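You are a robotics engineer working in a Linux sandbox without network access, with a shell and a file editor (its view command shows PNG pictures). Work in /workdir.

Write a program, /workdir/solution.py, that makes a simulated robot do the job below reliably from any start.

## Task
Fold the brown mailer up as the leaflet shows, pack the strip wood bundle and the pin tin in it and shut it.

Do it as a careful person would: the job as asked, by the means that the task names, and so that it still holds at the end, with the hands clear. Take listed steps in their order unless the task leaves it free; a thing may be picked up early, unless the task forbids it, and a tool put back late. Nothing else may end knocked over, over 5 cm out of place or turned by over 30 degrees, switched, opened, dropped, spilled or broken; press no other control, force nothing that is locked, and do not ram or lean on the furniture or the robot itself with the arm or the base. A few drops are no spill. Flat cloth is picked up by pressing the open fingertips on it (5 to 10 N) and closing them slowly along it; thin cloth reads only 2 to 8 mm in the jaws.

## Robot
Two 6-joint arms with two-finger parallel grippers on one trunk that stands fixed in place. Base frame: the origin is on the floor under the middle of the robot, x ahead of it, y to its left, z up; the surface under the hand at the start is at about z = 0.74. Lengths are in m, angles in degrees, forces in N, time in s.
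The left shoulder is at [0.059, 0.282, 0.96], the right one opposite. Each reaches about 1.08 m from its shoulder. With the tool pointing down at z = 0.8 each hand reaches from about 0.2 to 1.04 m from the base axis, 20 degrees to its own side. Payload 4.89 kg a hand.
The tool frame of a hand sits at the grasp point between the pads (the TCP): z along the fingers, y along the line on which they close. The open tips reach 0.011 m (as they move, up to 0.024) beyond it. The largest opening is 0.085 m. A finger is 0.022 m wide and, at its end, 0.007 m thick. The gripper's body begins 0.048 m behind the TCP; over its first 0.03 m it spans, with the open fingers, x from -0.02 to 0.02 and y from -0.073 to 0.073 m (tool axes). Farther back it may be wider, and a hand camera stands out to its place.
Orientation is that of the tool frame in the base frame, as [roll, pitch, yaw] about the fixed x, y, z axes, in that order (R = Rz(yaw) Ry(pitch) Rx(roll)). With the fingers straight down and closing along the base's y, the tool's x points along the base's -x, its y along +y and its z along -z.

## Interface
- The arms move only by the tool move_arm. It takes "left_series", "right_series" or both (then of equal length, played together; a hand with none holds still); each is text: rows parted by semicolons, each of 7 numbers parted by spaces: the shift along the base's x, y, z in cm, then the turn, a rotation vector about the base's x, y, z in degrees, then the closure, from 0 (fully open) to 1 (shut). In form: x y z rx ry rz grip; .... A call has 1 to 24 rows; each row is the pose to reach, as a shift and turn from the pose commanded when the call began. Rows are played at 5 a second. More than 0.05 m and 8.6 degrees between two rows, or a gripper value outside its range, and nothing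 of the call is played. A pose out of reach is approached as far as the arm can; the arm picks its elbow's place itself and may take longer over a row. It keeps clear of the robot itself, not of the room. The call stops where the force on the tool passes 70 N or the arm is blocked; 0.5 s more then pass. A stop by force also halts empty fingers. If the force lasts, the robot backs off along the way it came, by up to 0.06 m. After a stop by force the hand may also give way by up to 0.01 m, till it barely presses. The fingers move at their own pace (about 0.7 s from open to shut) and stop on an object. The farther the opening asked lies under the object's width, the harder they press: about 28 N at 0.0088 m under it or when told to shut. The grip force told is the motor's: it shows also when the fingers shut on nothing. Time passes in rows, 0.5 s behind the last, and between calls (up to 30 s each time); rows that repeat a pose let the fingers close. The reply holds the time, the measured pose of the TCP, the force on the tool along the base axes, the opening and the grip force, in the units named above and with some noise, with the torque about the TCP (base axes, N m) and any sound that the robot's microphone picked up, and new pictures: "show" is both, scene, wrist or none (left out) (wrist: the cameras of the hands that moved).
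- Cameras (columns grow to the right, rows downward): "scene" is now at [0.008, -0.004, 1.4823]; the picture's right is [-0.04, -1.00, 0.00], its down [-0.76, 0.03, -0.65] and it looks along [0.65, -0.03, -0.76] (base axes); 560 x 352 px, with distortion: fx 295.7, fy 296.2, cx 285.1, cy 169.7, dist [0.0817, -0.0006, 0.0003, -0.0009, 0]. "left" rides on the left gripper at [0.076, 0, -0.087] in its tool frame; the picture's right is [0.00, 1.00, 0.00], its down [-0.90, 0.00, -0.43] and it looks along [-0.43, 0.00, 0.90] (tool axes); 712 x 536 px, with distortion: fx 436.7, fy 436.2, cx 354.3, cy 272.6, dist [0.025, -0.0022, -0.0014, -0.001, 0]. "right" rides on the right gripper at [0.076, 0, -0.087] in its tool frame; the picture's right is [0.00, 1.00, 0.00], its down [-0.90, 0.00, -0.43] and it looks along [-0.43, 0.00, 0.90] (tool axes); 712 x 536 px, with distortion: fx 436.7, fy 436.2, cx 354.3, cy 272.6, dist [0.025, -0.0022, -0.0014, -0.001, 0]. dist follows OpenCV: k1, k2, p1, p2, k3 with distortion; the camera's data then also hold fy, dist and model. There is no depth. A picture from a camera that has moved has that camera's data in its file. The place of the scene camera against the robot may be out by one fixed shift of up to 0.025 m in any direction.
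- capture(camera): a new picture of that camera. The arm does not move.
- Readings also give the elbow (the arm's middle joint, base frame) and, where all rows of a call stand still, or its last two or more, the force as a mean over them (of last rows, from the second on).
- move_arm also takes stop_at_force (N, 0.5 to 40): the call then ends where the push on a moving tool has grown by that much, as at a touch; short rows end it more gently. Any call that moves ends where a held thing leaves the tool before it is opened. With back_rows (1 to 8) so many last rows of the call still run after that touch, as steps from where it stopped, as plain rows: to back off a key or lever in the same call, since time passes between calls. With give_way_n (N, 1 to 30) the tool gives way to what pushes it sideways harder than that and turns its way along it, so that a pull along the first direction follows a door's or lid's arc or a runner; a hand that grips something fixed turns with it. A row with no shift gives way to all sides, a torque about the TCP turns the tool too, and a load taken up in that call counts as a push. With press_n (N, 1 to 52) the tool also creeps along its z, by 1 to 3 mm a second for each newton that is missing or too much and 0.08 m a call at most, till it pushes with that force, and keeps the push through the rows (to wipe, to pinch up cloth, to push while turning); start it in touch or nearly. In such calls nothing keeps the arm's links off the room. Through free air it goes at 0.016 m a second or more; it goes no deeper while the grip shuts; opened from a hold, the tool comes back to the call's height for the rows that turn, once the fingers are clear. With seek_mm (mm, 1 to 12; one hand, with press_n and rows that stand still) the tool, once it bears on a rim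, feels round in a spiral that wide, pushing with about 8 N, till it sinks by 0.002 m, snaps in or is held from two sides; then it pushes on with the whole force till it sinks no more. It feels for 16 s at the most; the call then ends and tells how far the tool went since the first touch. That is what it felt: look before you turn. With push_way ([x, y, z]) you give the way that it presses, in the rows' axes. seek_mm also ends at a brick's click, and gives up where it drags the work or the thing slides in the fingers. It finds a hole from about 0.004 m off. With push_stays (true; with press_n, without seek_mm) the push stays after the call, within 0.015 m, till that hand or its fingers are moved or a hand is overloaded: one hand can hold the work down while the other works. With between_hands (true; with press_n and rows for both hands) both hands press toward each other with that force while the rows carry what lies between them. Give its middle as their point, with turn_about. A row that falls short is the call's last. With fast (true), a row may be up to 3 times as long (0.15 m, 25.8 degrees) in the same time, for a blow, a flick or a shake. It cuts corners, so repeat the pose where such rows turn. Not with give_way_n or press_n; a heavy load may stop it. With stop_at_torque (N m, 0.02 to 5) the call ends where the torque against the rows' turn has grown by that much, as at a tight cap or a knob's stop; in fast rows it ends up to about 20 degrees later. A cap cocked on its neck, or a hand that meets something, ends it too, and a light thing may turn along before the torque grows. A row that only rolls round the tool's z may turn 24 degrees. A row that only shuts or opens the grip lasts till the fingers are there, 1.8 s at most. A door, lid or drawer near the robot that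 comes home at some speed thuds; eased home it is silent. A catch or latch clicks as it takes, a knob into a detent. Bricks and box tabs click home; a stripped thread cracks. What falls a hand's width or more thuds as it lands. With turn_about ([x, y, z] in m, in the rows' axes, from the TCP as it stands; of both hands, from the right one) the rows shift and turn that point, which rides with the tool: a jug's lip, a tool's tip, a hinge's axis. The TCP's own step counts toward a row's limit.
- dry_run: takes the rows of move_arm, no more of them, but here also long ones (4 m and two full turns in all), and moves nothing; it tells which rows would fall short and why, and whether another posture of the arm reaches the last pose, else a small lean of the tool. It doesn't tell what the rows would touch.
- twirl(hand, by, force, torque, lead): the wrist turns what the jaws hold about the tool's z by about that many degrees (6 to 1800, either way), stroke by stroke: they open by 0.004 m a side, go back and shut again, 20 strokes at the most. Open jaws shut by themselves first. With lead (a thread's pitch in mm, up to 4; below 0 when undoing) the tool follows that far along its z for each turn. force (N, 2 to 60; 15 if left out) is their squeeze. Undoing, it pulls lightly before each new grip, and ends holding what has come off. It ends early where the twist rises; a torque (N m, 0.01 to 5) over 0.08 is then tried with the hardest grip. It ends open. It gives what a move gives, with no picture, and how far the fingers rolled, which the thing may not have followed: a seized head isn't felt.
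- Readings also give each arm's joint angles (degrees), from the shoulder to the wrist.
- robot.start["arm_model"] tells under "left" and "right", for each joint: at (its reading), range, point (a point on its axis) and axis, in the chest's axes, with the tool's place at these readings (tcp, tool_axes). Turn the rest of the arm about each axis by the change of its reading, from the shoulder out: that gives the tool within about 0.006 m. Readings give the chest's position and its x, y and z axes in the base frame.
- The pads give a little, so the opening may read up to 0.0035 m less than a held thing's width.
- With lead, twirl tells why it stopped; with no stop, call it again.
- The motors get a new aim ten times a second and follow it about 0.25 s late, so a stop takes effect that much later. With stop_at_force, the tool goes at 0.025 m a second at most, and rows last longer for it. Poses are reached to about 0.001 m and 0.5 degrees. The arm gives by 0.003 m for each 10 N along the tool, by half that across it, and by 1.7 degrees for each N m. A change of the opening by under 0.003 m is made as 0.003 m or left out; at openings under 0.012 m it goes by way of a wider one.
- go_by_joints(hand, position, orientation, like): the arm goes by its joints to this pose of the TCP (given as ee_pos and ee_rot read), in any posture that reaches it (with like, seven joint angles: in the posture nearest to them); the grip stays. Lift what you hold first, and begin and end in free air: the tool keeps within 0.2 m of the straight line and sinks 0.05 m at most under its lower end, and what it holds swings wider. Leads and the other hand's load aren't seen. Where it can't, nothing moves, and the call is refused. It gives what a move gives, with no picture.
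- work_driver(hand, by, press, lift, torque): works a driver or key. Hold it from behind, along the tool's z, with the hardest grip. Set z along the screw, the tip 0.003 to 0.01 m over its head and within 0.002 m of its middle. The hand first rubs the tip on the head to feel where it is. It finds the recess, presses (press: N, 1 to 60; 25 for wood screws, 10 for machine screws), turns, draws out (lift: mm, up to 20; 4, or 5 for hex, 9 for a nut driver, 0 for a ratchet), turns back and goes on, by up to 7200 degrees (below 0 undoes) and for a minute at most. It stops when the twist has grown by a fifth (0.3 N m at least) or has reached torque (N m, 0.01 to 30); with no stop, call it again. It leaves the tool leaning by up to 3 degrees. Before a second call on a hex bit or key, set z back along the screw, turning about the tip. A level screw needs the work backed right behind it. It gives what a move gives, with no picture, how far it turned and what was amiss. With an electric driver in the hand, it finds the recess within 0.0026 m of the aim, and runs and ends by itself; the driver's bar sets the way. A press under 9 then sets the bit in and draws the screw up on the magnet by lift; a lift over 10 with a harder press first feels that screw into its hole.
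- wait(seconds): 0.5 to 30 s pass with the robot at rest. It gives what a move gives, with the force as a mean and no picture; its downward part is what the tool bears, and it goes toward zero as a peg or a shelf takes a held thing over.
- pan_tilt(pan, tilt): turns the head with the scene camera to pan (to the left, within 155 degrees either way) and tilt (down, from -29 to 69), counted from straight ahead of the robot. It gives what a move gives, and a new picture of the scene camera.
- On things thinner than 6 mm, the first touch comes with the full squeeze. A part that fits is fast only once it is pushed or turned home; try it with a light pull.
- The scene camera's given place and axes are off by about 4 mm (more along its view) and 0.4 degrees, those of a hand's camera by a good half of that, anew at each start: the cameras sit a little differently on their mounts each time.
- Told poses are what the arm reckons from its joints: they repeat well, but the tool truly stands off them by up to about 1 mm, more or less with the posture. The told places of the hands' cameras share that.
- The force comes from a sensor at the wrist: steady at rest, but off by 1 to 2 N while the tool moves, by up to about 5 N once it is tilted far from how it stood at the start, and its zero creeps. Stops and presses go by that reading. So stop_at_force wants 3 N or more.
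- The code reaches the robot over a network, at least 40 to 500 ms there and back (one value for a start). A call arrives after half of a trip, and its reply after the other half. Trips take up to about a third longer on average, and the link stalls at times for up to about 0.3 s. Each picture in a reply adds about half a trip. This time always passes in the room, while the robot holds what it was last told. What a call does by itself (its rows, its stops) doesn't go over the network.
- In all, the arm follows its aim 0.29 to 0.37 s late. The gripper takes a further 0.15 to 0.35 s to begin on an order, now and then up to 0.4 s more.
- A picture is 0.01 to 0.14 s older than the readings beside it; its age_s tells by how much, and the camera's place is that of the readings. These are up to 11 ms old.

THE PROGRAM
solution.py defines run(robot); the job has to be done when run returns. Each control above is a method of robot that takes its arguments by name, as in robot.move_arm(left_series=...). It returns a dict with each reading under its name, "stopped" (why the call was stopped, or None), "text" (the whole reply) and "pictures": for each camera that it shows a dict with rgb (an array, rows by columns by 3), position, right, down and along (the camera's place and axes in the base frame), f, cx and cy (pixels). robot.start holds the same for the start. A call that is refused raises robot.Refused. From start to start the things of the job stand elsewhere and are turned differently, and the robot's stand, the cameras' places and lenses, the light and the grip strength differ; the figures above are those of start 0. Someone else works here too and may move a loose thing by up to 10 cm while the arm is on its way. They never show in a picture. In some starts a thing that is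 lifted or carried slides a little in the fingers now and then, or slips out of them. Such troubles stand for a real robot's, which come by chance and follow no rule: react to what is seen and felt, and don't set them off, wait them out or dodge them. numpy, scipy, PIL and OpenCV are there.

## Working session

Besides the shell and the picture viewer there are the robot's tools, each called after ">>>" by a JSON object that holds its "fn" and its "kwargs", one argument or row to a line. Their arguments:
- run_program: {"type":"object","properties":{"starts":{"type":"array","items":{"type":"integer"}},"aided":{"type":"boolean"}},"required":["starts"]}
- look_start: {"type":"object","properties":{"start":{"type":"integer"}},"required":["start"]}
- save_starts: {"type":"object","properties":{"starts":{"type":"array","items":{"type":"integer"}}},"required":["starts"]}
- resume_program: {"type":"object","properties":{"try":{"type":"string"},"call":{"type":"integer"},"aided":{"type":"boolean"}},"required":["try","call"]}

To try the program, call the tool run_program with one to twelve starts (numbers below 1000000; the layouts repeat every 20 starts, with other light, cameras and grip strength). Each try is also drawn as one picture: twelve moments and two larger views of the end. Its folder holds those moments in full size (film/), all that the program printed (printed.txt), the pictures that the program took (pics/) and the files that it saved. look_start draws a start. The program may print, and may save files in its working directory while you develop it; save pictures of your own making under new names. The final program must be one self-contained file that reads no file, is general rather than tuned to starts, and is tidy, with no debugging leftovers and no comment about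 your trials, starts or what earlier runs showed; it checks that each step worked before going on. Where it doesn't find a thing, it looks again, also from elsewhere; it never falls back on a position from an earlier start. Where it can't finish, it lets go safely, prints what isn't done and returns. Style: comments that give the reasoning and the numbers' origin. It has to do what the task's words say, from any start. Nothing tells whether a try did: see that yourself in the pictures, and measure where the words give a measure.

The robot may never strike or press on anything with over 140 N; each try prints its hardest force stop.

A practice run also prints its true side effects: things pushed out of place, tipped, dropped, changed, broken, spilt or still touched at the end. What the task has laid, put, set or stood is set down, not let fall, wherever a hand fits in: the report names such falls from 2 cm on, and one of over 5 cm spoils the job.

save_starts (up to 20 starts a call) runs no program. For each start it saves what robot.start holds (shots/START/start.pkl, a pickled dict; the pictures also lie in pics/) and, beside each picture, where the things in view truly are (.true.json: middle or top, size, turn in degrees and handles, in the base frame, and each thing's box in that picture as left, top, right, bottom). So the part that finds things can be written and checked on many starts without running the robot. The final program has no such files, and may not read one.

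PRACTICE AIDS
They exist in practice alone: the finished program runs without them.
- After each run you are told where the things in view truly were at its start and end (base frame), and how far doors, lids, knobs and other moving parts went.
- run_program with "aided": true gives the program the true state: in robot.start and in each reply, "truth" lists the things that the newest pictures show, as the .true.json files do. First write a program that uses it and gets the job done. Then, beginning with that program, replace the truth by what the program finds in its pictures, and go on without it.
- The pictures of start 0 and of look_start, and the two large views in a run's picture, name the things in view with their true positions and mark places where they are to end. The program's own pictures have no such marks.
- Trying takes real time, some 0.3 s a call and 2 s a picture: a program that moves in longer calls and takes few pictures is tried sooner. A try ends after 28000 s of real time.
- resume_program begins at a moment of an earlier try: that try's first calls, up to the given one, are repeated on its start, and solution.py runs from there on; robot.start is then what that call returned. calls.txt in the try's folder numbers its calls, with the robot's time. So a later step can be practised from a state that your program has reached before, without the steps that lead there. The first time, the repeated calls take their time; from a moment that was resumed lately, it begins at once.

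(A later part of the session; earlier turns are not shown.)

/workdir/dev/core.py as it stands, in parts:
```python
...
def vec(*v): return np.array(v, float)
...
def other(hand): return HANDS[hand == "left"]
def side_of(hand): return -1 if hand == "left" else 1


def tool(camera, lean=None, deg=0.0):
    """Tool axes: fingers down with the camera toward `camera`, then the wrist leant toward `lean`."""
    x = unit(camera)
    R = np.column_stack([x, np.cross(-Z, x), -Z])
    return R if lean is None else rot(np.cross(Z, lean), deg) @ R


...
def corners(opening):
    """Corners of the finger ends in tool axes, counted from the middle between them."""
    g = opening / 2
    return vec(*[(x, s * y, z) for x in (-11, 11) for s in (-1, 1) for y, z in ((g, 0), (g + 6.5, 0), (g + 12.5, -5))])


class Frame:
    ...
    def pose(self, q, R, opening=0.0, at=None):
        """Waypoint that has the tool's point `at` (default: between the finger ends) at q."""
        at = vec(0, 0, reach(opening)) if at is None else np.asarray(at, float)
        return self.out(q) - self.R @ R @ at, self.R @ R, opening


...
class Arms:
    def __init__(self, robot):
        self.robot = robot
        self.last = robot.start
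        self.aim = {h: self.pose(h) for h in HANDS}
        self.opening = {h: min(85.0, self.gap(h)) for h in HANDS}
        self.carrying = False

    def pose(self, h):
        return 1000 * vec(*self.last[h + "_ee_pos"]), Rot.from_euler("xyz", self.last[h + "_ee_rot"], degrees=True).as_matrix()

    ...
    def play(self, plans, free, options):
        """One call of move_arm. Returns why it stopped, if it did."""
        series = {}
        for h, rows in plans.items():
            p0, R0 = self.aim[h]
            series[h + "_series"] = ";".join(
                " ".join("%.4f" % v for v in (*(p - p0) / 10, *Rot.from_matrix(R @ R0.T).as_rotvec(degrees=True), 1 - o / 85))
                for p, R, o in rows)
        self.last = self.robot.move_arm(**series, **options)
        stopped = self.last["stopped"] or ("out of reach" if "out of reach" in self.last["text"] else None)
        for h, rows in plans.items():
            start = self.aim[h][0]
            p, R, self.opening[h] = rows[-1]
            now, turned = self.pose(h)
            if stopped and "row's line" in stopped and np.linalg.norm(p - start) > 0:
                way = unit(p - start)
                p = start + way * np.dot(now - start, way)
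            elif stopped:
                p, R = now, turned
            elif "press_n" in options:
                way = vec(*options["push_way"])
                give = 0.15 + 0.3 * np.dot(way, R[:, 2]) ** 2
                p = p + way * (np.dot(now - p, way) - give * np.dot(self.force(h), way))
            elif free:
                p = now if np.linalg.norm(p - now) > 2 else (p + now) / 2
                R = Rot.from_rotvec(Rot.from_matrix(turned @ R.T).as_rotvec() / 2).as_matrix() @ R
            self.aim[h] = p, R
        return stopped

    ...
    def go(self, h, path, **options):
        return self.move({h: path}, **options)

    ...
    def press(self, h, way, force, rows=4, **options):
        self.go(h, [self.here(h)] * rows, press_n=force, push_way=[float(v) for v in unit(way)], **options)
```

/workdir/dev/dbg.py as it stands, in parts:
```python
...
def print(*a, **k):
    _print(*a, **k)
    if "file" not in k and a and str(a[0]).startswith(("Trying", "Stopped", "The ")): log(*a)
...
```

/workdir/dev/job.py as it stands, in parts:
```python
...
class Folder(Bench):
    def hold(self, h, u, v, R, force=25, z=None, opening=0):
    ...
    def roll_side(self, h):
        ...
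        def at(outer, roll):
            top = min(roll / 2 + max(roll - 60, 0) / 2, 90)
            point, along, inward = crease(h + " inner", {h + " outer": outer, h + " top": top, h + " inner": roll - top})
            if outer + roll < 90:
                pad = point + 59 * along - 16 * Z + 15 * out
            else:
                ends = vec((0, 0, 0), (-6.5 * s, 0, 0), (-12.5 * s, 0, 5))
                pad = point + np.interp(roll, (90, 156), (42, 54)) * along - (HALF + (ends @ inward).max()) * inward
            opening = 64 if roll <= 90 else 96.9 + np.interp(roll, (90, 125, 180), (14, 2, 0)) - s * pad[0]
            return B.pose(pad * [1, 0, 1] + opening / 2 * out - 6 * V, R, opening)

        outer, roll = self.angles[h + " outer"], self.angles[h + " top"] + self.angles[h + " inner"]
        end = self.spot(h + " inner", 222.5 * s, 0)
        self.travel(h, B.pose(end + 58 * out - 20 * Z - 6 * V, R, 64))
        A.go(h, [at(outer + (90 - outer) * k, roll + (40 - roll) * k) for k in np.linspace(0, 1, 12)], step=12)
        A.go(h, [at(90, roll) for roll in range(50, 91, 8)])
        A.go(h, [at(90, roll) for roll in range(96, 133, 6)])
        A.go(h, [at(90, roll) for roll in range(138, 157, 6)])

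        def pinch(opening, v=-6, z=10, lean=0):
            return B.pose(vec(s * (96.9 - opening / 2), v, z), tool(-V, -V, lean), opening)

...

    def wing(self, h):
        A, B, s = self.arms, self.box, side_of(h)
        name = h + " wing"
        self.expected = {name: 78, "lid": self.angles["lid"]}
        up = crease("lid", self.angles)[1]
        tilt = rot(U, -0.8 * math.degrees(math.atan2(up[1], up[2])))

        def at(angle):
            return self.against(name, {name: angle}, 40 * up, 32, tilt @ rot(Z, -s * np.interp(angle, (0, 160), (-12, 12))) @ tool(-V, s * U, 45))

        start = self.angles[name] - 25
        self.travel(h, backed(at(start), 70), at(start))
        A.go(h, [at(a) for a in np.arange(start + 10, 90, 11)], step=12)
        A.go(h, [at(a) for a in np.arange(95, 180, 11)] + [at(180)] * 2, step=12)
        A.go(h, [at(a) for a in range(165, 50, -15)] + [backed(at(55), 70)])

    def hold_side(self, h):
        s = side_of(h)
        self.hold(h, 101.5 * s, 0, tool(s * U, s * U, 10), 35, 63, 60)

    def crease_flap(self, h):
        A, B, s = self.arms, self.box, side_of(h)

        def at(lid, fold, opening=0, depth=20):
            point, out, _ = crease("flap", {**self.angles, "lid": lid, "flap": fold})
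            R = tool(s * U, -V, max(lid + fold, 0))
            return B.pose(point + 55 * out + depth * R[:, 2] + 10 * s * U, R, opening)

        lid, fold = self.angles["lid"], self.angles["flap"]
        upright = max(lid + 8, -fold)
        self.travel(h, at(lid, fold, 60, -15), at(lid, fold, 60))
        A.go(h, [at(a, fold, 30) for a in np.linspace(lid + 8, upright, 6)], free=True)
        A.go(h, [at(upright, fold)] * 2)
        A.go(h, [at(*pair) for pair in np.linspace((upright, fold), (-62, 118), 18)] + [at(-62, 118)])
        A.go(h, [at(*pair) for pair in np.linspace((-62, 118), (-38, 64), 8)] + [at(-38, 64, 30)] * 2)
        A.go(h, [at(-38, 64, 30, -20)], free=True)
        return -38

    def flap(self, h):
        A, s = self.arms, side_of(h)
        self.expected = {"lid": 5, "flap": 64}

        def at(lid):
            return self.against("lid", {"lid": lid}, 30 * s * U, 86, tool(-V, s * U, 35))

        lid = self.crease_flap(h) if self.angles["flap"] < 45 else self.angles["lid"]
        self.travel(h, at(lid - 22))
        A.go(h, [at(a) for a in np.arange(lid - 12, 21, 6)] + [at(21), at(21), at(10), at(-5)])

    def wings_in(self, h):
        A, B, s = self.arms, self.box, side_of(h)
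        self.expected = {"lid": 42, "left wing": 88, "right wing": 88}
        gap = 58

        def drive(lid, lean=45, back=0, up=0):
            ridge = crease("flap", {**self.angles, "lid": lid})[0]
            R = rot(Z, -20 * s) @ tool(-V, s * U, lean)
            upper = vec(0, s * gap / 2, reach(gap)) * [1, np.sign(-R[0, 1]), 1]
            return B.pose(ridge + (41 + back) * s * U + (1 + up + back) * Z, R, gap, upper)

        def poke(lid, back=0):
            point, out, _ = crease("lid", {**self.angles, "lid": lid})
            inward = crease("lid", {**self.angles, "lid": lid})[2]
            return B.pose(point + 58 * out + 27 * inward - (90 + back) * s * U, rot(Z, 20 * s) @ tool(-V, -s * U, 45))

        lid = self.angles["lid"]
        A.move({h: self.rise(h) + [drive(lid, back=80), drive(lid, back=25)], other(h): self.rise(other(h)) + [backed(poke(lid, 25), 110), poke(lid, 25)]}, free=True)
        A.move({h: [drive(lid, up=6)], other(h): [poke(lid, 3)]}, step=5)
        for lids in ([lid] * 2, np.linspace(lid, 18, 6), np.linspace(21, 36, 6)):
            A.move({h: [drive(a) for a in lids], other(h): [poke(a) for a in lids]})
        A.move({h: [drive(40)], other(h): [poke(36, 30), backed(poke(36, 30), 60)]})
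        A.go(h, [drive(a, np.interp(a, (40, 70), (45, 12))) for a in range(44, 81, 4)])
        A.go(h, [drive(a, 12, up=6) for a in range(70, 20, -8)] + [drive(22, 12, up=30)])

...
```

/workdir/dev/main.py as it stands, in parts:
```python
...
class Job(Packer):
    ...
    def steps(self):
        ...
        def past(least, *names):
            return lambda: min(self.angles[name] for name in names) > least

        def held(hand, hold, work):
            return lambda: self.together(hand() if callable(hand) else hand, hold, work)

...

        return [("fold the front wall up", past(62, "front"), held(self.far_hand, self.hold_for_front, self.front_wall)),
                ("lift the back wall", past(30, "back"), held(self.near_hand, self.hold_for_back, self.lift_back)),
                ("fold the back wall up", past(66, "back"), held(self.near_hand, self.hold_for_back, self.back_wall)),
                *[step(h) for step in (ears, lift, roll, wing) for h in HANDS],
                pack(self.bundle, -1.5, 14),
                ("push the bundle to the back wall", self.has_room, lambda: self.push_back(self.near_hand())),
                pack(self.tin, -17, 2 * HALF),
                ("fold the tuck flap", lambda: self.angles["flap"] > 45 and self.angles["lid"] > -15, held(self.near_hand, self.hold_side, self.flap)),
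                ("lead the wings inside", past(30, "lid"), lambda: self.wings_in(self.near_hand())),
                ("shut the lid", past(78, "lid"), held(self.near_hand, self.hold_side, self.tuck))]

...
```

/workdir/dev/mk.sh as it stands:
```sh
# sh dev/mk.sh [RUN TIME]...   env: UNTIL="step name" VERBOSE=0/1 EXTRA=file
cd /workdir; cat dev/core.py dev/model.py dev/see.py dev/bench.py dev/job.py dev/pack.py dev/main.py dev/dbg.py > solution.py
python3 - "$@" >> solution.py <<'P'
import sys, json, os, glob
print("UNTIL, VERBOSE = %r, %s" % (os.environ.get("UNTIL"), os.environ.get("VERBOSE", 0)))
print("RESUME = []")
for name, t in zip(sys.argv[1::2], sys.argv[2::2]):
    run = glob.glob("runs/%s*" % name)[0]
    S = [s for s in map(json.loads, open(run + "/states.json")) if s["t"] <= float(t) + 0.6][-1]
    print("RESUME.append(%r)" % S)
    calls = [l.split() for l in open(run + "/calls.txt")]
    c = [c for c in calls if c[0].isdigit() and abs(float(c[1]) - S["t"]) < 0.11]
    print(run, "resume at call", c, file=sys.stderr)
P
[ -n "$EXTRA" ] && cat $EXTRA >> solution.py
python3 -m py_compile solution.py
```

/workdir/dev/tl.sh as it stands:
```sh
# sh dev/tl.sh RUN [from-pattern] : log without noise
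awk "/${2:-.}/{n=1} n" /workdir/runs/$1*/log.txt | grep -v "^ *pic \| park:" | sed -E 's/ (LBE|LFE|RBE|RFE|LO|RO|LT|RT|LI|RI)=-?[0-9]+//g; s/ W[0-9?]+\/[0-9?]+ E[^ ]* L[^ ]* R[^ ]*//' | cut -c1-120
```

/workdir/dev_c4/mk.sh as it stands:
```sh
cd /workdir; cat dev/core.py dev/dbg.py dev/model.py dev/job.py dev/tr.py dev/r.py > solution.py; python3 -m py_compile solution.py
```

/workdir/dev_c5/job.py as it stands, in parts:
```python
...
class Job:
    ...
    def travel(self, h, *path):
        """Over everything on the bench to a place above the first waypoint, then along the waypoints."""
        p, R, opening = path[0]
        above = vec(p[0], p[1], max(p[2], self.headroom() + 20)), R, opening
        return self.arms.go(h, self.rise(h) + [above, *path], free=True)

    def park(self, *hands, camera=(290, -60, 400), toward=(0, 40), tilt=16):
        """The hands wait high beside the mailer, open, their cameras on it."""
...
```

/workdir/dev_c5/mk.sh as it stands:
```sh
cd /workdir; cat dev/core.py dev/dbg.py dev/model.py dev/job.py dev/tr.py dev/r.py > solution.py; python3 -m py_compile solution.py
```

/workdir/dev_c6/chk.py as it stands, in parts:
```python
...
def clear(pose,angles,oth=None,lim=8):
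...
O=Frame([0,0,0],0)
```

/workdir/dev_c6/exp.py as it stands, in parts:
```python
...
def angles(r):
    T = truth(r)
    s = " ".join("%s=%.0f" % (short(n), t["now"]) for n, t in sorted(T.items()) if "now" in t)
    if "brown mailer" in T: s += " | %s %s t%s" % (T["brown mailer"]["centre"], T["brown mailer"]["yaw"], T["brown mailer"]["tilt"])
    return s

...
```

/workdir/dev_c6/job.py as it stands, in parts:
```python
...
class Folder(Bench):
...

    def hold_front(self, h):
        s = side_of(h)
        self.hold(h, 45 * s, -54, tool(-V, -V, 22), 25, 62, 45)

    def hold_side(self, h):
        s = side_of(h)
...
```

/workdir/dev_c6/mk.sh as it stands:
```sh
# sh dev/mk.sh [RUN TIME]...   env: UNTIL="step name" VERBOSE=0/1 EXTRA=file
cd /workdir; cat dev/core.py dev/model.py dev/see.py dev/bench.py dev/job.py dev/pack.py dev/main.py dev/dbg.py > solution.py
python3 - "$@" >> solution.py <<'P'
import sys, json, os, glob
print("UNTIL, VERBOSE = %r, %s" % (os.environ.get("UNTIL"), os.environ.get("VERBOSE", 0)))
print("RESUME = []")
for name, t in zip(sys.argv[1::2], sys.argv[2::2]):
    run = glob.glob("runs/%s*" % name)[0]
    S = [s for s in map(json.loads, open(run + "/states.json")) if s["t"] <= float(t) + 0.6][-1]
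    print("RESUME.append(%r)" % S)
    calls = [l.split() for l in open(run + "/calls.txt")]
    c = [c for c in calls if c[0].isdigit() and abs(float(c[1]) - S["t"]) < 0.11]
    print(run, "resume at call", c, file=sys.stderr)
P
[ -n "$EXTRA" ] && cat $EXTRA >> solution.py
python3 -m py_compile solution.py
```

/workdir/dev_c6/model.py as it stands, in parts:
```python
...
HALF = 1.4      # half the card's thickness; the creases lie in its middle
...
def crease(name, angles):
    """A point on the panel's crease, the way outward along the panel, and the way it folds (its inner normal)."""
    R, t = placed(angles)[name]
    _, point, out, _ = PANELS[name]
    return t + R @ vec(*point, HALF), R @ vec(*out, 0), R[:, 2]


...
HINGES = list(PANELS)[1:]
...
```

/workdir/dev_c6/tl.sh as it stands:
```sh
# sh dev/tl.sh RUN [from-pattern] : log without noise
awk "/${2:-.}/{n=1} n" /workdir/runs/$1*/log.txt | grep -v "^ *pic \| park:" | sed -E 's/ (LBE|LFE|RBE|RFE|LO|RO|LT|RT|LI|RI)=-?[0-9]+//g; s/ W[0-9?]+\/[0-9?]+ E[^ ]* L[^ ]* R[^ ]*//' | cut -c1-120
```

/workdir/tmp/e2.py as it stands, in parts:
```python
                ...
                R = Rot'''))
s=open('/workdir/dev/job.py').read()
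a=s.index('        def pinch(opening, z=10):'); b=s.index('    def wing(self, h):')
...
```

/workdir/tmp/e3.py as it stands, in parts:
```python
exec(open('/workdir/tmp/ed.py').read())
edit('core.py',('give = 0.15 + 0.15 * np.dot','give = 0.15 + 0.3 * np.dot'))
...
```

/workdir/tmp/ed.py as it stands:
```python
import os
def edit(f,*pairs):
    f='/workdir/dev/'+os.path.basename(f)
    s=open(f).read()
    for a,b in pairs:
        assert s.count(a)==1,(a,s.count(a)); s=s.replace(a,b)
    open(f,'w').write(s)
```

```bash
cd /workdir && awk '/lock the left/{n++} /fold the left wing/{n=0} n' runs/053_start20/log.txt | grep -E "roll_side:8(39|4.)|click|resync|^ *[0-9]+ 0\." | sed -E 's/ (LBE|LFE|RBE|RFE|LO|RO|lid|LW|RW)=-?[0-9]+//g' | cut -c1-110;  sh dev/tl.sh 053 "fold the tuck" | head -34
```

```text
  368 roll_side:839 l -90.4 23.3 26.5 F -2 -1 1 g11.6  F=91 LI=114 LT=66 RI=1 RT=1
   resync right [-0.3  0.3 -2.7]
  374 roll_side:842 l -92.5 24.0 25.7 F -1 -0 -0 g9.2  B=84 F=91 LI=117 LT=63
  376 roll_side:843 T l -92.4 23.9 23.0 F -1 0 0 g9.2 | B=84 F=91 LI=117 LT=63
  378 roll_side:845 P l -92.2 23.6 14.3 F -3 0 41 g9.6  B=86 F=85 LI=89 LT=92
  TXT heard: click
   resync left [-0.  -0.1 -4.3]
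  379 roll_side:847 l -89.8 24.0 21.8 F -1 -0 -0 g13.9  B=88 F=88 LI=88 LT=91
 385 0.95 629,-4,-90 W87/88 E82/83/81/87 L87/90/90 R31/1/1 G2/0 LF-35/1 
 400 0.94 611,-4,-90 W90/90 E90/90/78/86 L90/90/90 R31/1/1 G2/0 LF-35/1 
  432 roll_side:839 r 90.6 23.9 25.5 F -1 -1 2 g12.9  B=88 F=90 LI=88 LT=91 RI=106 RT=70
  436 roll_side:842 r 92.3 24.9 24.5 F 0 -1 0 g19.1 | B=88 F=90 LI=88 LT=91 RI=104 RT=76
  438 roll_side:842 r 92.1 23.7 27.2 F 0 -1 0 g9.6  B=88 F=90 LI=88 LT=91 RI=103 RT=77
  440 roll_side:843 T r 92.2 22.4 16.9 F 0 0 1 g9.6 | B=89 F=90 LI=88 LT=91 RI=99 RT=81
  TXT heard: click
  442 roll_side:845 P r 91.8 21.7 13.9 F 3 -4 42 g9.9  B=89 F=90 LI=88 LT=91 RI=85 RT=95
   resync right [-1.  -0.2 -4.2]
  444 roll_side:847 r 90.1 22.9 21.7 F 0 -1 0 g13.9  B=89 F=90 LI=88 LT=91 RI=85 RT=94
  445 roll_side:842 r 92.4 24.0 25.9 F 0 -0 -0 g9.6  B=89 F=90 LI=88 LT=91 RI=87 RT=94
  447 roll_side:843 T r 92.2 24.3 22.0 F 0 -0 1 g9.6 | B=89 F=90 LI=88 LT=91 RI=87 RT=94
  449 roll_side:845 P r 91.5 23.3 14.8 F 4 -5 42 g9.6  B=89 F=90 LI=88 LT=91 RI=86 RT=95
   resync right [-0.1  0.3 -4.4]
  451 roll_side:847 r 89.6 24.0 21.7 F 1 -0 0 g13.9  B=89 F=90 LI=88 LT=91 RI=86 RT=93
 456 0.96 617,-0,-90 W90/90 E90/90/82/84 L90/90/90 R89/90/90 G2/0 LF-35/1 
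===== fold the tuck flap
  578 hold:629 r 100.9 0.2 105.6 F 1 1 -0 g60.4  B=90 F=90 LW=81 lid=-41 RW=82
  579 hold:632 r 101.7 -0.4 70.1 F 1 0 0 g60.4  B=90 F=90 lid=-41 RW=82
  581 hold:633 T r 101.9 -0.2 62.7 F 1 1 1 g60.4 | B=90 F=90 lid=-41 RW=82
  584 hold:635 P r 100.6 0.4 61.5 F 2 -5 33 g61.7  B=90 F=90 lid=-41 RW=82
  587 crease_flap:882 l -10.6 150.5 160.3 F 0 1 -0 g60.4  B=90 F=90 LW=81 lid=-41 RW=82
  589 crease_flap:883 l -10.4 55.4 196.4 F 0 2 -0 g30.4  B=91 flap=1 F=90 LW=81 lid=-9 RW=82
  591 crease_flap:884 l -10.4 54.8 196.4 F 1 2 0 g2.6  B=91 flap=2 F=90 LW=81 lid=-4 RW=82
  596 crease_flap:885 l -10.2 110.2 131.9 F -3 1 4 g2.6  B=88 flap=116 F=90 LW=81 lid=-58 RW=82
  599 crease_flap:886 l -9.9 96.8 171.9 F -1 1 -0 g30.0  B=91 flap=60 F=90 LW=81 lid=-29 RW=82
  600 crease_flap:887 l -10.1 79.3 208.0 F -1 1 0 g30.0  B=91 flap=58 F=90 LW=81 lid=-29 RW=82
  604 flap:898 l -29.7 134.4 90.6 F 1 3 -0 g0.0  B=91 flap=58 F=90 LW=81 lid=-29 RW=82
  608 flap:899 l -29.9 72.2 146.5 F 1 2 -1 g0.0  B=91 flap=12 F=90 LW=81 RW=82
  STOP park stopped in row 3 (right hand): the held thing left the tool; the commanded pose is no
 614 0.98 624,1,-87 G80/81 LF2/10 
     true 624,1,-87 G81/82 LF0/12 str [-1. 31. 12.] pin [ -1. -16.  12.]
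===== fold the tuck flap
  618 hold:629 r 101.4 0.1 105.1 F 1 1 0 g60.1  B=91 flap=12 F=90 LW=81 RW=82
  619 hold:632 r 101.4 -0.1 69.8 F 1 1 -0 g60.1  B=91 flap=12 F=90 LW=81 RW=82
  621 hold:633 T r 101.7 -0.3 63.1 F 1 1 1 g60.1 | B=91 flap=12 F=90 LW=81 RW=82
  624 hold:635 P r 100.4 0.8 61.6 F 0 -4 33 g62.0  B=91 flap=12 F=90 LW=81 RW=82
  626 crease_flap:882 l -9.5 40.4 196.0 F -1 1 0 g60.4  B=91 flap=12 F=90 LW=81 RW=82
  629 crease_flap:883 l -10.0 22.6 192.3 F -1 1 -0 g30.4  B=91 flap=18 F=90 LW=81 lid=1 RW=82
  630 crease_flap:884 l -10.1 22.1 194.0 F -1 2 3 g2.6  B=91 flap=12 F=90 LW=81 lid=8 RW=82
  635 crease_flap:885 l -10.7 110.3 131.4 F -5 2 5 g2.6  B=88 flap=117 F=90 LW=81 lid=-59 RW=82
  638 crease_flap:886 l -10.1 96.6 171.8 F -1 1 0 g30.0  B=90 flap=56 F=90 LW=81 lid=-26 RW=82
  639 crease_flap:887 l -10.2 79.1 207.7 F -2 1 -1 g30.0  B=90 flap=48 F=90 LW=81 lid=-22 RW=82
  644 flap:898 l -29.3 134.9 91.1 F 1 3 -0 g0.0  B=90 flap=47 F=90 LW=81 lid=-20 RW=82
  648 flap:899 l -30.5 71.6 146.5 F 1 3 -0 g0.0  B=91 flap=10 F=90 LW=81 RW=82
  STOP park stopped in row 3 (right hand): the held thing left the tool; the commanded pose is no
 654 0.97 624,2,-86 G80/81 LF2/9 
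     true 623,2,-86 G81/82 LF0/10 str [-2. 31. 12.] pin [ -1. -17.  12.]
===== fold the tuck flap
  658 hold:629 r 101.1 0.1 104.9 F 1 0 -0 g60.4  B=91 flap=10 F=90 LW=81 RW=82
```

```bash
cd /workdir && python3 - <<'P'
exec(open('dev/chk.py').read())
a={n:90. for n in HINGES}; a.update({'left wing':81,'right wing':82,'flap':58})
s=-1
def against(name, angles, shift, radius, R):
    point, out, inward = crease(name, {**a, **angles})
    return O.pose(point + shift + radius * out - (HALF + (corners(0) @ R.T @ inward).max()) * inward, R)
for lid in (-60,-50,-44,-38,-26,-14,0,10,21):
    p=against("lid", {"lid": lid}, 30 * s * U, 86, tool(-V, s * U, 35))
    print(lid,(p[0]+p[1][:,2]*23.8).round(),clear(p,{**a,'lid':max(lid,-29)}))
P
ls runs/053_start20/film
```

```text
-60 [-30. 134.  91.] flap:cam5
-50 [-30. 128. 104.] 
-44 [-30. 124. 112.] lid:link7 | flap:link7
-38 [-30. 118. 120.] lid:fing6,link1 | flap:fing6,link1,palm8 | left wing:link6
-26 [-30. 104. 132.] lid:tip2,fing-4,link4 | flap:fing-4,link-3,palm6
-14 [-30.  87. 142.] lid:tip1,fing-1,link7 | flap:tip7,fing-1,link1
0 [-30.  64. 148.] lid:tip-0,fing-0 | flap:tip4,fing0,link7
10 [-30.  49. 149.] lid:tip0,fing0 | flap:tip4,fing3
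21 [-30.  33. 147.] lid:tip0,fing0 | flap:tip4,fing4
00_325s.png
01_329s.png
02_348s.png
03_391s.png
04_434s.png
05_485s.png
06_511s.png
07_543s.png
08_579s.png
09_644s.png
10_678s.png
11_736s.png
```

View /workdir/runs/053_start20/film.png

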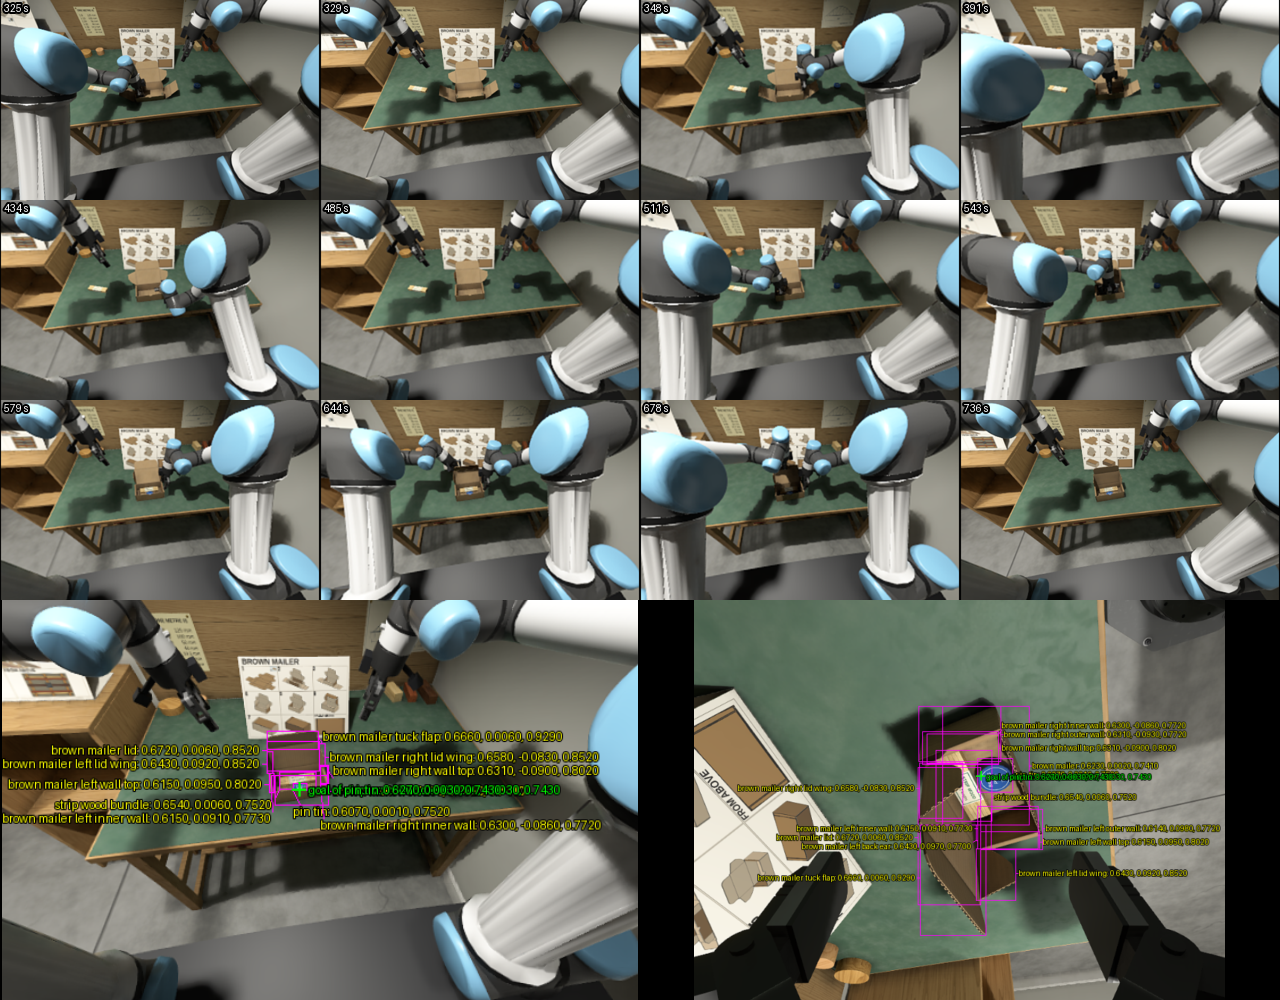

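```bash
cd /workdir && cat > tmp/e4.py <<'P'
exec(open('/workdir/tmp/ed.py').read())
edit('core.py',('''        self.carrying = False
''','''        self.carrying, self.clicks = False, 0
'''),('''        stopped = self.last["stopped"] or''','''        self.clicks += "click" in self.last["text"]
        stopped = self.last["stopped"] or'''))
s=open('/workdir/dev/job.py').read()
a=s.index('        def pinch(opening, v=-6'); b=s.index('    def wing(self, h):')
s=s[:a]+'''        def pinch(opening, z=10, lean=0):
            return B.pose(vec(s * (96.9 - opening / 2), 18, z), tool(-V, -V, lean), opening)

        clicks = A.clicks
        A.go(h, [pinch(o) for o in (27, 23.5, 20, 16.5, 13.5, 13.5)])
        A.go(h, [pinch(13.5, 12, 20), pinch(13.5, 23, 40)], step=8, turn=5)
        self.park(other(h))
        for opening in (9.2, 8.6, 9.8):
            A.go(h, [pinch(opening, 23, 40)] * 4)
            A.press(h, -Z, 42, 10)
            A.go(h, [pinch(opening, 18, 40)] + [pinch(14, z, 40) for z in (20, 27)], free=True)
            if A.clicks > clicks:
                break
        A.go(h, [pinch(26, z, 40) for z in (26, 26, 100)], step=20, free=True)

'''+s[b:]
a=s.index('    def flap(self, h):'); b=s.index('    def wings_in(self, h):')
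s=s[:a]+'''    def raise_lid(self, h):
        A, s = self.arms, side_of(h)
        self.expected = {"lid": 5}

        def at(lid):
            return self.against("lid", {"lid": lid}, 30 * s * U, 86, tool(-V, s * U, 35))

        lid = self.angles["lid"]
        self.travel(h, at(lid - 18))
        A.go(h, [at(a) for a in np.arange(lid - 12, 21, 6)] + [at(21), at(21), at(10), at(-5)])

'''+s[b:]
open('/workdir/dev/job.py','w').write(s)
edit('job.py',('opening / 2 * out - 6 * V','opening / 2 * out + 18 * V'),('- 20 * Z - 6 * V','- 20 * Z + 18 * V'),
('''    def crease_flap(self, h):
        A, B, s = self.arms, self.box, side_of(h)
''','''    def flap(self, h):
        A, B, s = self.arms, self.box, side_of(h)
        self.expected = {"lid": -28, "flap": 60}
'''),('        return -38\n',''),
('[at(*pair) for pair in np.linspace((upright, fold), (-62, 118), 18)] + [at(-62, 118)]','[at(*pair) for pair in np.linspace((upright, fold), (-64, 124), 18)] + [at(-64, 124)]'),
('np.linspace((-62, 118), (-38, 64), 8)] + [at(-38, 64, 30)] * 2','np.linspace((-64, 124), (-34, 64), 8)] + [at(-34, 64, 30)] * 2'),
('at(-38, 64, 30, -20)','at(-34, 64, 30, -20)'),
('''    def hold_side(self, h):''','''    def hold_front(self, h):
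        s = side_of(h)
        self.hold(h, 45 * s, -54, tool(-V, -V, 22), 25, 62, 45)

    def hold_side(self, h):'''))
edit('main.py',('''("fold the tuck flap", lambda: self.angles["flap"] > 45 and self.angles["lid"] > -15, held(self.near_hand, self.hold_side, self.flap)),''',
'''("fold the tuck flap", past(42, "flap"), held(self.near_hand, self.hold_side, self.flap)),
                ("raise the lid", past(-12, "lid"), held(self.near_hand, self.hold_front, self.raise_lid)),'''))
P
python3 tmp/e4.py; grep -E "^ *57[0-9] 0" runs/053_start20/log.txt; sh dev/mk.sh 053_start20 574
```

```text
 575 0.97 625,0,-88 W90/90 E90/90/90/90 L90/90/90 R90/90/90 G81/82 LF-41/2 runs/053_start20 resume at call [['276', '549.6', 's', 'move_arm'], ['277', '549.7', 's', 'capture']]
```

```bash
cd /workdir && sh dev/mk.sh
```

```text
(no output)
```

>>> {"fn": "run_program", "kwargs": {
  "starts": [23,24,25,26],
  "aided": true
}}

```text
start 23: the program ran to its end; ended at 693 s after 336 calls; force stops 0; side effects: none; picture: runs/054_start23/film.png
truly, at the start (base frame, m): brown mailer middle [0.637, -0.011, 0.741], turned -114.0 degrees; strip wood bundle middle [0.659, 0.284, 0.749], turned -28.0 degrees; brown mailer inside top [0.64, -0.013, 0.743], turned -114.0 degrees; pin tin middle [0.7, -0.321, 0.749], turned -100.0 degrees; brown mailer left inner wall middle [0.717, 0.165, 0.741], turned to -0.0 degrees (shut 90.0, open 0.0); brown mailer right inner wall middle [0.557, -0.187, 0.741], turned to -0.0 degrees (shut 90.0, open 0.0); brown mailer left front ear middle [0.611, 0.127, 0.741], turned to -0.0 degrees (shut 90.0, open 0.0); brown mailer right wall top middle [0.57, -0.157, 0.741], turned to -0.0 degrees (shut 90.0, open 0.0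); brown mailer left wall top middle [0.703, 0.135, 0.741], turned to -0.0 degrees (shut 90.0, open 0.0); brown mailer right outer wall middle [0.584, -0.126, 0.741], turned to -0.0 degrees (shut 90.0, open 0.0); brown mailer right front ear middle [0.516, -0.082, 0.741], turned to -0.0 degrees (shut 90.0, open 0.0); brown mailer left outer wall middle [0.689, 0.104, 0.741], turned to -0.0 degrees (shut 90.0, open 0.0); brown mailer right back ear middle [0.662, -0.149, 0.741], turned to 0.0 degrees (shut 90.0, open 0.0); brown mailer right lid wing middle [0.74, -0.175, 0.741], turned to 0.0 degrees (shut 90.0, open 0.0); brown mailer front wall middle [0.562, 0.023, 0.741], turned to 0.0 degrees (shut 90.0, open 0.0); brown mailer left back ear middle [0.758, 0.06, 0.741], turned to 0.0 degrees (shut 90.0, open 0.0)
truly, at the end (base frame, m): brown mailer left wall top middle [0.624, 0.08, 0.803], turned to 88.4 degrees (shut 90.0, open 0.0); brown mailer right wall top middle [0.629, -0.105, 0.802], turned to 94.3 degrees (shut 90.0, open 0.0); brown mailer left lid wing middle [0.626, 0.073, 0.778], turned to 89.0 degrees (shut 90.0, open 0.0); brown mailer right lid wing middle [0.63, -0.097, 0.778], turned to 89.0 degrees (shut 90.0, open 0.0); brown mailer left outer wall middle [0.624, 0.084, 0.772], turned to 89.5 degrees (shut 90.0, open 0.0); brown mailer right outer wall middle [0.629, -0.108, 0.772], turned to 89.6 degrees (shut 90.0, open 0.0); brown mailer left inner wall middle [0.624, 0.077, 0.773], turned to 90.9 degrees (shut 90.0, open 0.0); brown mailer right inner wall middle [0.629, -0.101, 0.772], turned to 85.0 degrees (shut 90.0, open 0.0); brown mailer lid middle [0.627, -0.012, 0.8], turned to 91.5 degrees (shut 90.0, open 0.0); brown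 mailer front wall middle [0.575, -0.014, 0.772], turned to 89.3 degrees (shut 90.0, open 0.0); brown mailer tuck flap middle [0.578, -0.014, 0.771], turned to 88.1 degrees (shut 90.0, open 0.0); brown mailer back wall middle [0.677, -0.011, 0.772], turned to 91.1 degrees (shut 90.0, open 0.0)
truly, parts that move: brown mailer left inner wall turns from 90 (shut) to 0 (open) degrees: -0 at the start, -0 to 114.6 on the way, 90.9 at the end; brown mailer right inner wall turns from 90 (shut) to 0 (open) degrees: -0 at the start, -0 to 103.6 on the way, 85 at the end; brown mailer left front ear turns from 90 (shut) to 0 (open) degrees: -0 at the start, -77.7 to 158.3 on the way, 89.5 at the end; brown mailer right wall top turns from 90 (shut) to 0 (open) degrees: -0 at the start, -0 to 99.4 on the way, 94.3 at the end; brown mailer left wall top turns from 90 (shut) to 0 (open) degrees: -0 at the start, -0 to 89 on the way, 88.4 at the end; brown mailer right outer wall turns from 90 (shut) to 0 (open) degrees: -0 at the start, -0 to 90.4 on the way, 89.6 at the end; brown mailer right front ear turns from 90 (shut) to 0 (open) degrees: -0 at the start, -78.9 to 163.5 on the way, 89.5 at the end; brown mailer left outer wall turns from 90 (shut) to 0 (open) degrees: -0 at the start, -0 to 90.4 on the way, 89.5 at the end
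The mailer is folded, packed and shut.

start 24: the program ran to its end; ended at 629 s after 333 calls; force stops 0; side effects: none; picture: runs/054_start24/film.png
truly, at the start (base frame, m): brown mailer middle [0.636, -0.137, 0.741], turned -92.0 degrees; strip wood bundle middle [0.724, 0.183, 0.749], turned 26.0 degrees; brown mailer inside top [0.64, -0.137, 0.743], turned -92.0 degrees; pin tin middle [0.698, -0.461, 0.749], turned -95.0 degrees; brown mailer left inner wall middle [0.643, 0.056, 0.741], turned to -0.0 degrees (shut 90.0, open 0.0); brown mailer left wall top middle [0.641, 0.023, 0.741], turned to -0.0 degrees (shut 90.0, open 0.0); brown mailer left outer wall middle [0.64, -0.011, 0.741], turned to -0.0 degrees (shut 90.0, open 0.0); brown mailer right inner wall middle [0.629, -0.33, 0.741], turned to -0.0 degrees (shut 90.0, open 0.0); brown mailer left back ear middle [0.72, -0.025, 0.741], turned to 0.0 degrees (shut 90.0, open 0.0); brown mailer right wall top middle [0.63, -0.297, 0.741], turned to -0.0 degrees (shut 90.0, open 0.0); brown mailer right outer wall middle [0.631, -0.263, 0.741], turned to -0.0 degrees (shut 90.0, open 0.0); brown mailer left front ear middle [0.559, -0.019, 0.741], turned to -0.0 degrees (shut 90.0, open 0.0); brown mailer right front ear middle [0.551, -0.249, 0.741], turned to -0.0 degrees (shut 90.0, open 0.0); brown mailer left lid wing middle [0.802, -0.036, 0.741], turned to 0.0 degrees (shut 90.0, open 0.0); brown mailer right back ear middle [0.712, -0.255, 0.741], turned to 0.0 degrees (shut 90.0, open 0.0); brown mailer right lid wing middle [0.794, -0.25, 0.741], turned to 0.0 degrees (shut 90.0, open 0.0)
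truly, at the end (base frame, m): brown mailer middle [0.62, -0.121, 0.741], turned -90.0 degrees; strip wood bundle middle [0.651, -0.121, 0.752], turned 90.0 degrees; brown mailer inside top [0.624, -0.12, 0.743], turned -90.0 degrees; pin tin middle [0.598, -0.276, 0.749], turned -95.0 degrees; brown mailer left lid wing middle [0.688, -0.034, 0.855], turned to 85.4 degrees (shut 90.0, open 0.0); brown mailer right lid wing middle [0.69, -0.205, 0.855], turned to 88.4 degrees (shut 90.0, open 0.0); brown mailer left wall top middle [0.619, -0.028, 0.802], turned to 94.0 degrees (shut 90.0, open 0.0); brown mailer right wall top middle [0.621, -0.213, 0.802], turned to 93.6 degrees (shut 90.0, open 0.0); brown mailer tuck flap middle [0.757, -0.119, 0.897], turned to -0.0 degrees (shut 90.0, open 0.0); brown mailer left outer wall middle [0.619, -0.024, 0.772], turned to 89.6 degrees (shut 90.0, open 0.0); brown mailer right outer wall middle [0.621, -0.217, 0.772], turned to 89.6 degrees (shut 90.0, open 0.0); brown mailer left front ear middle [0.59, -0.028, 0.77], turned to 89.4 degrees (shut 90.0, open 0.0); brown mailer right front ear middle [0.592, -0.213, 0.77], turned to 89.4 degrees (shut 90.0, open 0.0); brown mailer left inner wall middle [0.619, -0.032, 0.772], turned to 85.3 degrees (shut 90.0, open 0.0); brown mailer right inner wall middle [0.621, -0.209, 0.772], turned to 85.7 degrees (shut 90.0, open 0.0); brown mailer lid middle [0.706, -0.12, 0.84], turned to -41.1 degrees (shut 90.0, open 0.0)
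truly, parts that move: brown mailer left inner wall turns from 90 (shut) to 0 (open) degrees: -0 at the start, -0 to 105 on the way, 85.3 at the end; brown mailer left wall top turns from 90 (shut) to 0 (open) degrees: -0 at the start, -0 to 98.4 on the way, 94 at the end; brown mailer left outer wall turns from 90 (shut) to 0 (open) degrees: -0 at the start, -0 to 90.4 on the way, 89.6 at the end; brown mailer right inner wall turns from 90 (shut) to 0 (open) degrees: -0 at the start, -0 to 109.6 on the way, 85.7 at the end; brown mailer left back ear turns from 90 (shut) to 0 (open) degrees: 0 at the start, -78.9 to 166.2 on the way, 89.4 at the end; brown mailer right wall top turns from 90 (shut) to 0 (open) degrees: -0 at the start, -0 to 99.3 on the way, 93.6 at the end; brown mailer right outer wall turns from 90 (shut) to 0 (open) degrees: -0 at the start, -0 to 90.4 on the way, 89.6 at the end; brown mailer left front ear turns from 90 (shut) to 0 (open) degrees: -0 at the start, -76 to 158.3 on the way, 89.4 at the end
  STOP carry stopped in row 10 (right hand): the held thing left the tool; the commanded pose is n
Trying to pack the pin tin: stopped in row 10 (right hand): the held thing left the tool; the commanded pose is now the measured one
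Trying to pack the pin tin: the fingers landed on something
Trying to pack the pin tin: the fingers landed on something
Trying to pack the pin tin: the fingers landed on something
Stopped: four tries weren't enough to pack the pin tin. Not done: pack the pin tin, fold the tuck flap, raise the lid, lead the wings inside, shut the lid.

start 25: the program ran to its end; ended at 750 s after 356 calls; force stops 2, the hardest at 82 N; side effects: none; picture: runs/054_start25/film.png
truly, at the start (base frame, m): brown mailer middle [0.632, -0.063, 0.741], turned -102.0 degrees; strip wood bundle middle [0.733, 0.231, 0.749], turned 104.0 degrees; brown mailer inside top [0.636, -0.064, 0.743], turned -102.0 degrees; pin tin middle [0.669, -0.379, 0.749], turned -61.0 degrees; brown mailer right inner wall middle [0.594, -0.253, 0.741], turned to -0.0 degrees (shut 90.0, open 0.0); brown mailer right wall top middle [0.6, -0.22, 0.741], turned to -0.0 degrees (shut 90.0, open 0.0); brown mailer right outer wall middle [0.607, -0.187, 0.741], turned to -0.0 degrees (shut 90.0, open 0.0); brown mailer right back ear middle [0.688, -0.192, 0.741], turned to 0.0 degrees (shut 90.0, open 0.0); brown mailer right front ear middle [0.53, -0.16, 0.741], turned to -0.0 degrees (shut 90.0, open 0.0); brown mailer right lid wing middle [0.77, -0.2, 0.741], turned to 0.0 degrees (shut 90.0, open 0.0); brown mailer back wall middle [0.713, -0.08, 0.741], turned to -0.0 degrees (shut 90.0, open 0.0); brown mailer left front ear middle [0.576, 0.065, 0.741], turned to -0.0 degrees (shut 90.0, open 0.0); brown mailer left inner wall middle [0.671, 0.126, 0.741], turned to -0.0 degrees (shut 90.0, open 0.0); brown mailer front wall middle [0.552, -0.047, 0.741], turned to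 0.0 degrees (shut 90.0, open 0.0); brown mailer left wall top middle [0.664, 0.094, 0.741], turned to -0.0 degrees (shut 90.0, open 0.0); brown mailer lid middle [0.791, -0.096, 0.741], turned to -0.0 degrees (shut 90.0, open 0.0)
truly, at the end (base frame, m): brown mailer middle [0.574, -0.061, 0.741], turned -101.0 degrees; strip wood bundle middle [0.607, -0.056, 0.752], turned 79.0 degrees; brown mailer inside top [0.578, -0.062, 0.743], turned -101.0 degrees; pin tin middle [0.562, -0.06, 0.752], turned -71.0 degrees; brown mailer right lid wing middle [0.58, -0.152, 0.85], turned to 82.4 degrees (shut 90.0, open 0.0); brown mailer tuck flap middle [0.587, -0.064, 0.911], turned to 63.8 degrees (shut 90.0, open 0.0); brown mailer left lid wing middle [0.612, 0.02, 0.85], turned to 83.4 degrees (shut 90.0, open 0.0); brown mailer right wall top middle [0.549, -0.191, 0.794], turned to 38.0 degrees (shut 90.0, open 0.0); brown mailer right inner wall middle [0.555, -0.162, 0.802], turned to 80.0 degrees (shut 90.0, open 0.0); brown mailer left wall top middle [0.591, 0.03, 0.802], turned to 94.1 degrees (shut 90.0, open 0.0); brown mailer lid middle [0.618, -0.07, 0.852], turned to 5.3 degrees (shut 90.0, open 0.0); brown mailer right outer wall middle [0.552, -0.173, 0.766], turned to 53.5 degrees (shut 90.0, open 0.0); brown mailer left front ear middle [0.563, 0.035, 0.77], turned to 89.5 degrees (shut 90.0, open 0.0); brown mailer right back ear middle [0.584, -0.158, 0.77], turned to 87.4 degrees (shut 90.0, open 0.0); brown mailer left outer wall middle [0.592, 0.033, 0.772], turned to 89.6 degrees (shut 90.0, open 0.0); brown mailer right front ear middle [0.528, -0.148, 0.77], turned to 87.4 degrees (shut 90.0, open 0.0)
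truly, parts that move: brown mailer right inner wall turns from 90 (shut) to 0 (open) degrees: -0 at the start, -0 to 109.4 on the way, 80 at the end; brown mailer right wall top turns from 90 (shut) to 0 (open) degrees: -0 at the start, -0 to 99.1 on the way, 38 at the end; brown mailer right outer wall turns from 90 (shut) to 0 (open) degrees: -0 at the start, -0 to 90.4 on the way, 53.5 at the end; brown mailer right back ear turns from 90 (shut) to 0 (open) degrees: 0 at the start, -78.5 to 159.8 on the way, 87.4 at the end; brown mailer right front ear turns from 90 (shut) to 0 (open) degrees: -0 at the start, -78.9 to 161.7 on the way, 87.4 at the end; brown mailer right lid wing turns from 90 (shut) to 0 (open) degrees: 0 at the start, -2.9 to 158.8 on the way, 82.4 at the end; brown mailer back wall turns from 90 (shut) to 0 (open) degrees: -0 at the start, -0 to 161.4 on the way, 91.3 at the end; brown mailer left front ear turns from 90 (shut) to 0 (open) degrees: -0 at the start, -77.6 to 158.4 on the way, 89.5 at the end
Trying to raise the lid: the mailer was moved
  STOP wings_in stopped in row 9 (right hand): the force on the tool passed its limit at 79 N (the re
Trying to lead the wings inside: stopped in row 9 (right hand): the force on the tool passed its limit at 79 N (the readings are from after the stop); the commanded pose is now the measured one
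  STOP let_go out of reach
  TXT right hand out of reach, approached as far as the arm can: row 1 (row 1: the arm can't take that pose from this posture; short by 0.0 m and 3.0 degree
The right hand couldn't draw back: out of reach
  STOP wings_in stopped in row 9 (right hand): the force on the tool passed its limit at 82 N (the re
Trying to lead the wings inside: stopped in row 9 (right hand): the force on the tool passed its limit at 82 N (the readings are from after the stop); the commanded pose is now the measured one
  STOP let_go out of reach
  TXT right hand out of reach, approached as far as the arm can: row 1 (row 1: the arm can't take that pose from this posture; short by 0.0 m and 3.0 degree
The right hand couldn't draw back: out of reach
 750 0.79 575,-61,-101 W90/90 E90/90/90/90 L90/90/90 R90/90/90 G87/86 LF7/65 (20 fits, 9s)
Stopped: the mailer isn't in a shape that is known. Not done: lead the wings inside, shut the lid.

start 26: the program ran to its end; ended at 785 s after 377 calls; force stops 0; side effects: none; picture: runs/054_start26/film.png
truly, at the start (base frame, m): brown mailer middle [0.479, 0.011, 0.741], turned -108.0 degrees; strip wood bundle middle [0.529, 0.29, 0.749], turned -141.0 degrees; brown mailer inside top [0.482, 0.01, 0.743], turned -108.0 degrees; pin tin middle [0.562, -0.35, 0.749], turned -102.0 degrees; brown mailer right back ear middle [0.52, -0.123, 0.741], turned to 0.0 degrees (shut 90.0, open 0.0); brown mailer right lid wing middle [0.6, -0.141, 0.741], turned to 0.0 degrees (shut 90.0, open 0.0); brown mailer right wall top middle [0.429, -0.142, 0.741], turned to -0.0 degrees (shut 90.0, open 0.0); brown mailer right inner wall middle [0.419, -0.173, 0.741], turned to -0.0 degrees (shut 90.0, open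 0.0); brown mailer right outer wall middle [0.439, -0.109, 0.741], turned to -0.0 degrees (shut 90.0, open 0.0); brown mailer left inner wall middle [0.538, 0.195, 0.741], turned to -0.0 degrees (shut 90.0, open 0.0); brown mailer left wall top middle [0.528, 0.163, 0.741], turned to -0.0 degrees (shut 90.0, open 0.0); brown mailer back wall middle [0.557, -0.015, 0.741], turned to -0.0 degrees (shut 90.0, open 0.0); brown mailer lid middle [0.633, -0.039, 0.741], turned to -0.0 degrees (shut 90.0, open 0.0); brown mailer left back ear middle [0.591, 0.095, 0.741], turned to 0.0 degrees (shut 90.0, open 0.0); brown mailer left outer wall middle [0.518, 0.131, 0.741], turned to -0.0 degrees (shut 90.0, open 0.0); brown mailer right front ear middle [0.366, -0.074, 0.741], turned to -0.0 degrees (shut 90.0, open 0.0)
truly, at the end (base frame, m): brown mailer middle [0.491, 0.01, 0.741], turned -85.0 degrees; strip wood bundle middle [0.521, 0.025, 0.752], turned -85.0 degrees; brown mailer inside top [0.495, 0.01, 0.743], turned -85.0 degrees; pin tin middle [0.475, 0.01, 0.752], turned -99.0 degrees; brown mailer left lid wing middle [0.493, 0.097, 0.838], turned to 84.8 degrees (shut 90.0, open 0.0); brown mailer tuck flap middle [0.472, 0.008, 0.888], turned to 72.5 degrees (shut 90.0, open 0.0); brown mailer right lid wing middle [0.51, -0.063, 0.839], turned to 117.8 degrees (shut 90.0, open 0.0); brown mailer right wall top middle [0.502, -0.103, 0.801], turned to 75.4 degrees (shut 90.0, open 0.0); brown mailer left wall top middle [0.482, 0.102, 0.802], turned to 93.4 degrees (shut 90.0, open 0.0); brown mailer right inner wall middle [0.499, -0.071, 0.801], turned to 37.4 degrees (shut 90.0, open 0.0); brown mailer lid middle [0.521, 0.013, 0.847], turned to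 26.3 degrees (shut 90.0, open 0.0); brown mailer left outer wall middle [0.482, 0.106, 0.772], turned to 89.6 degrees (shut 90.0, open 0.0); brown mailer left inner wall middle [0.483, 0.099, 0.772], turned to 85.9 degrees (shut 90.0, open 0.0); brown mailer right outer wall middle [0.501, -0.096, 0.77], turned to 70.1 degrees (shut 90.0, open 0.0); brown mailer right front ear middle [0.471, -0.085, 0.77], turned to 88.2 degrees (shut 90.0, open 0.0); brown mailer front wall middle [0.44, 0.005, 0.772], turned to 90.8 degrees (shut 90.0, open 0.0)
truly, parts that move: brown mailer right back ear turns from 90 (shut) to 0 (open) degrees: 0 at the start, -78.2 to 161.7 on the way, 89.5 at the end; brown mailer right lid wing turns from 90 (shut) to 0 (open) degrees: 0 at the start, 0 to 167.4 on the way, 117.8 at the end; brown mailer right wall top turns from 90 (shut) to 0 (open) degrees: -0 at the start, -0 to 101.1 on the way, 75.4 at the end; brown mailer right inner wall turns from 90 (shut) to 0 (open) degrees: -0 at the start, -0 to 109.2 on the way, 37.4 at the end; brown mailer right outer wall turns from 90 (shut) to 0 (open) degrees: -0 at the start, -0 to 90.4 on the way, 70.1 at the end; brown mailer left inner wall turns from 90 (shut) to 0 (open) degrees: -0 at the start, -0 to 110.3 on the way, 85.9 at the end; brown mailer left wall top turns from 90 (shut) to 0 (open) degrees: -0 at the start, -0 to 95 on the way, 93.4 at the end; brown mailer back wall turns from 90 (shut) to 0 (open) degrees: -0 at the start, -0 to 161.3 on the way, 89.8 at the end
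 687 0.92 496,8,-88 W90/90 E90/90/90/90 L90/90/90 R90/90/90 G86/85 LF39/62 (6 fits, 4s)
Trying to shut the lid: the mailer was moved
Trying to shut the lid: the mailer was moved
Trying to shut the lid: the mailer was moved
Stopped: four tries weren't enough to shut the lid. Not done: shut the lid.
```

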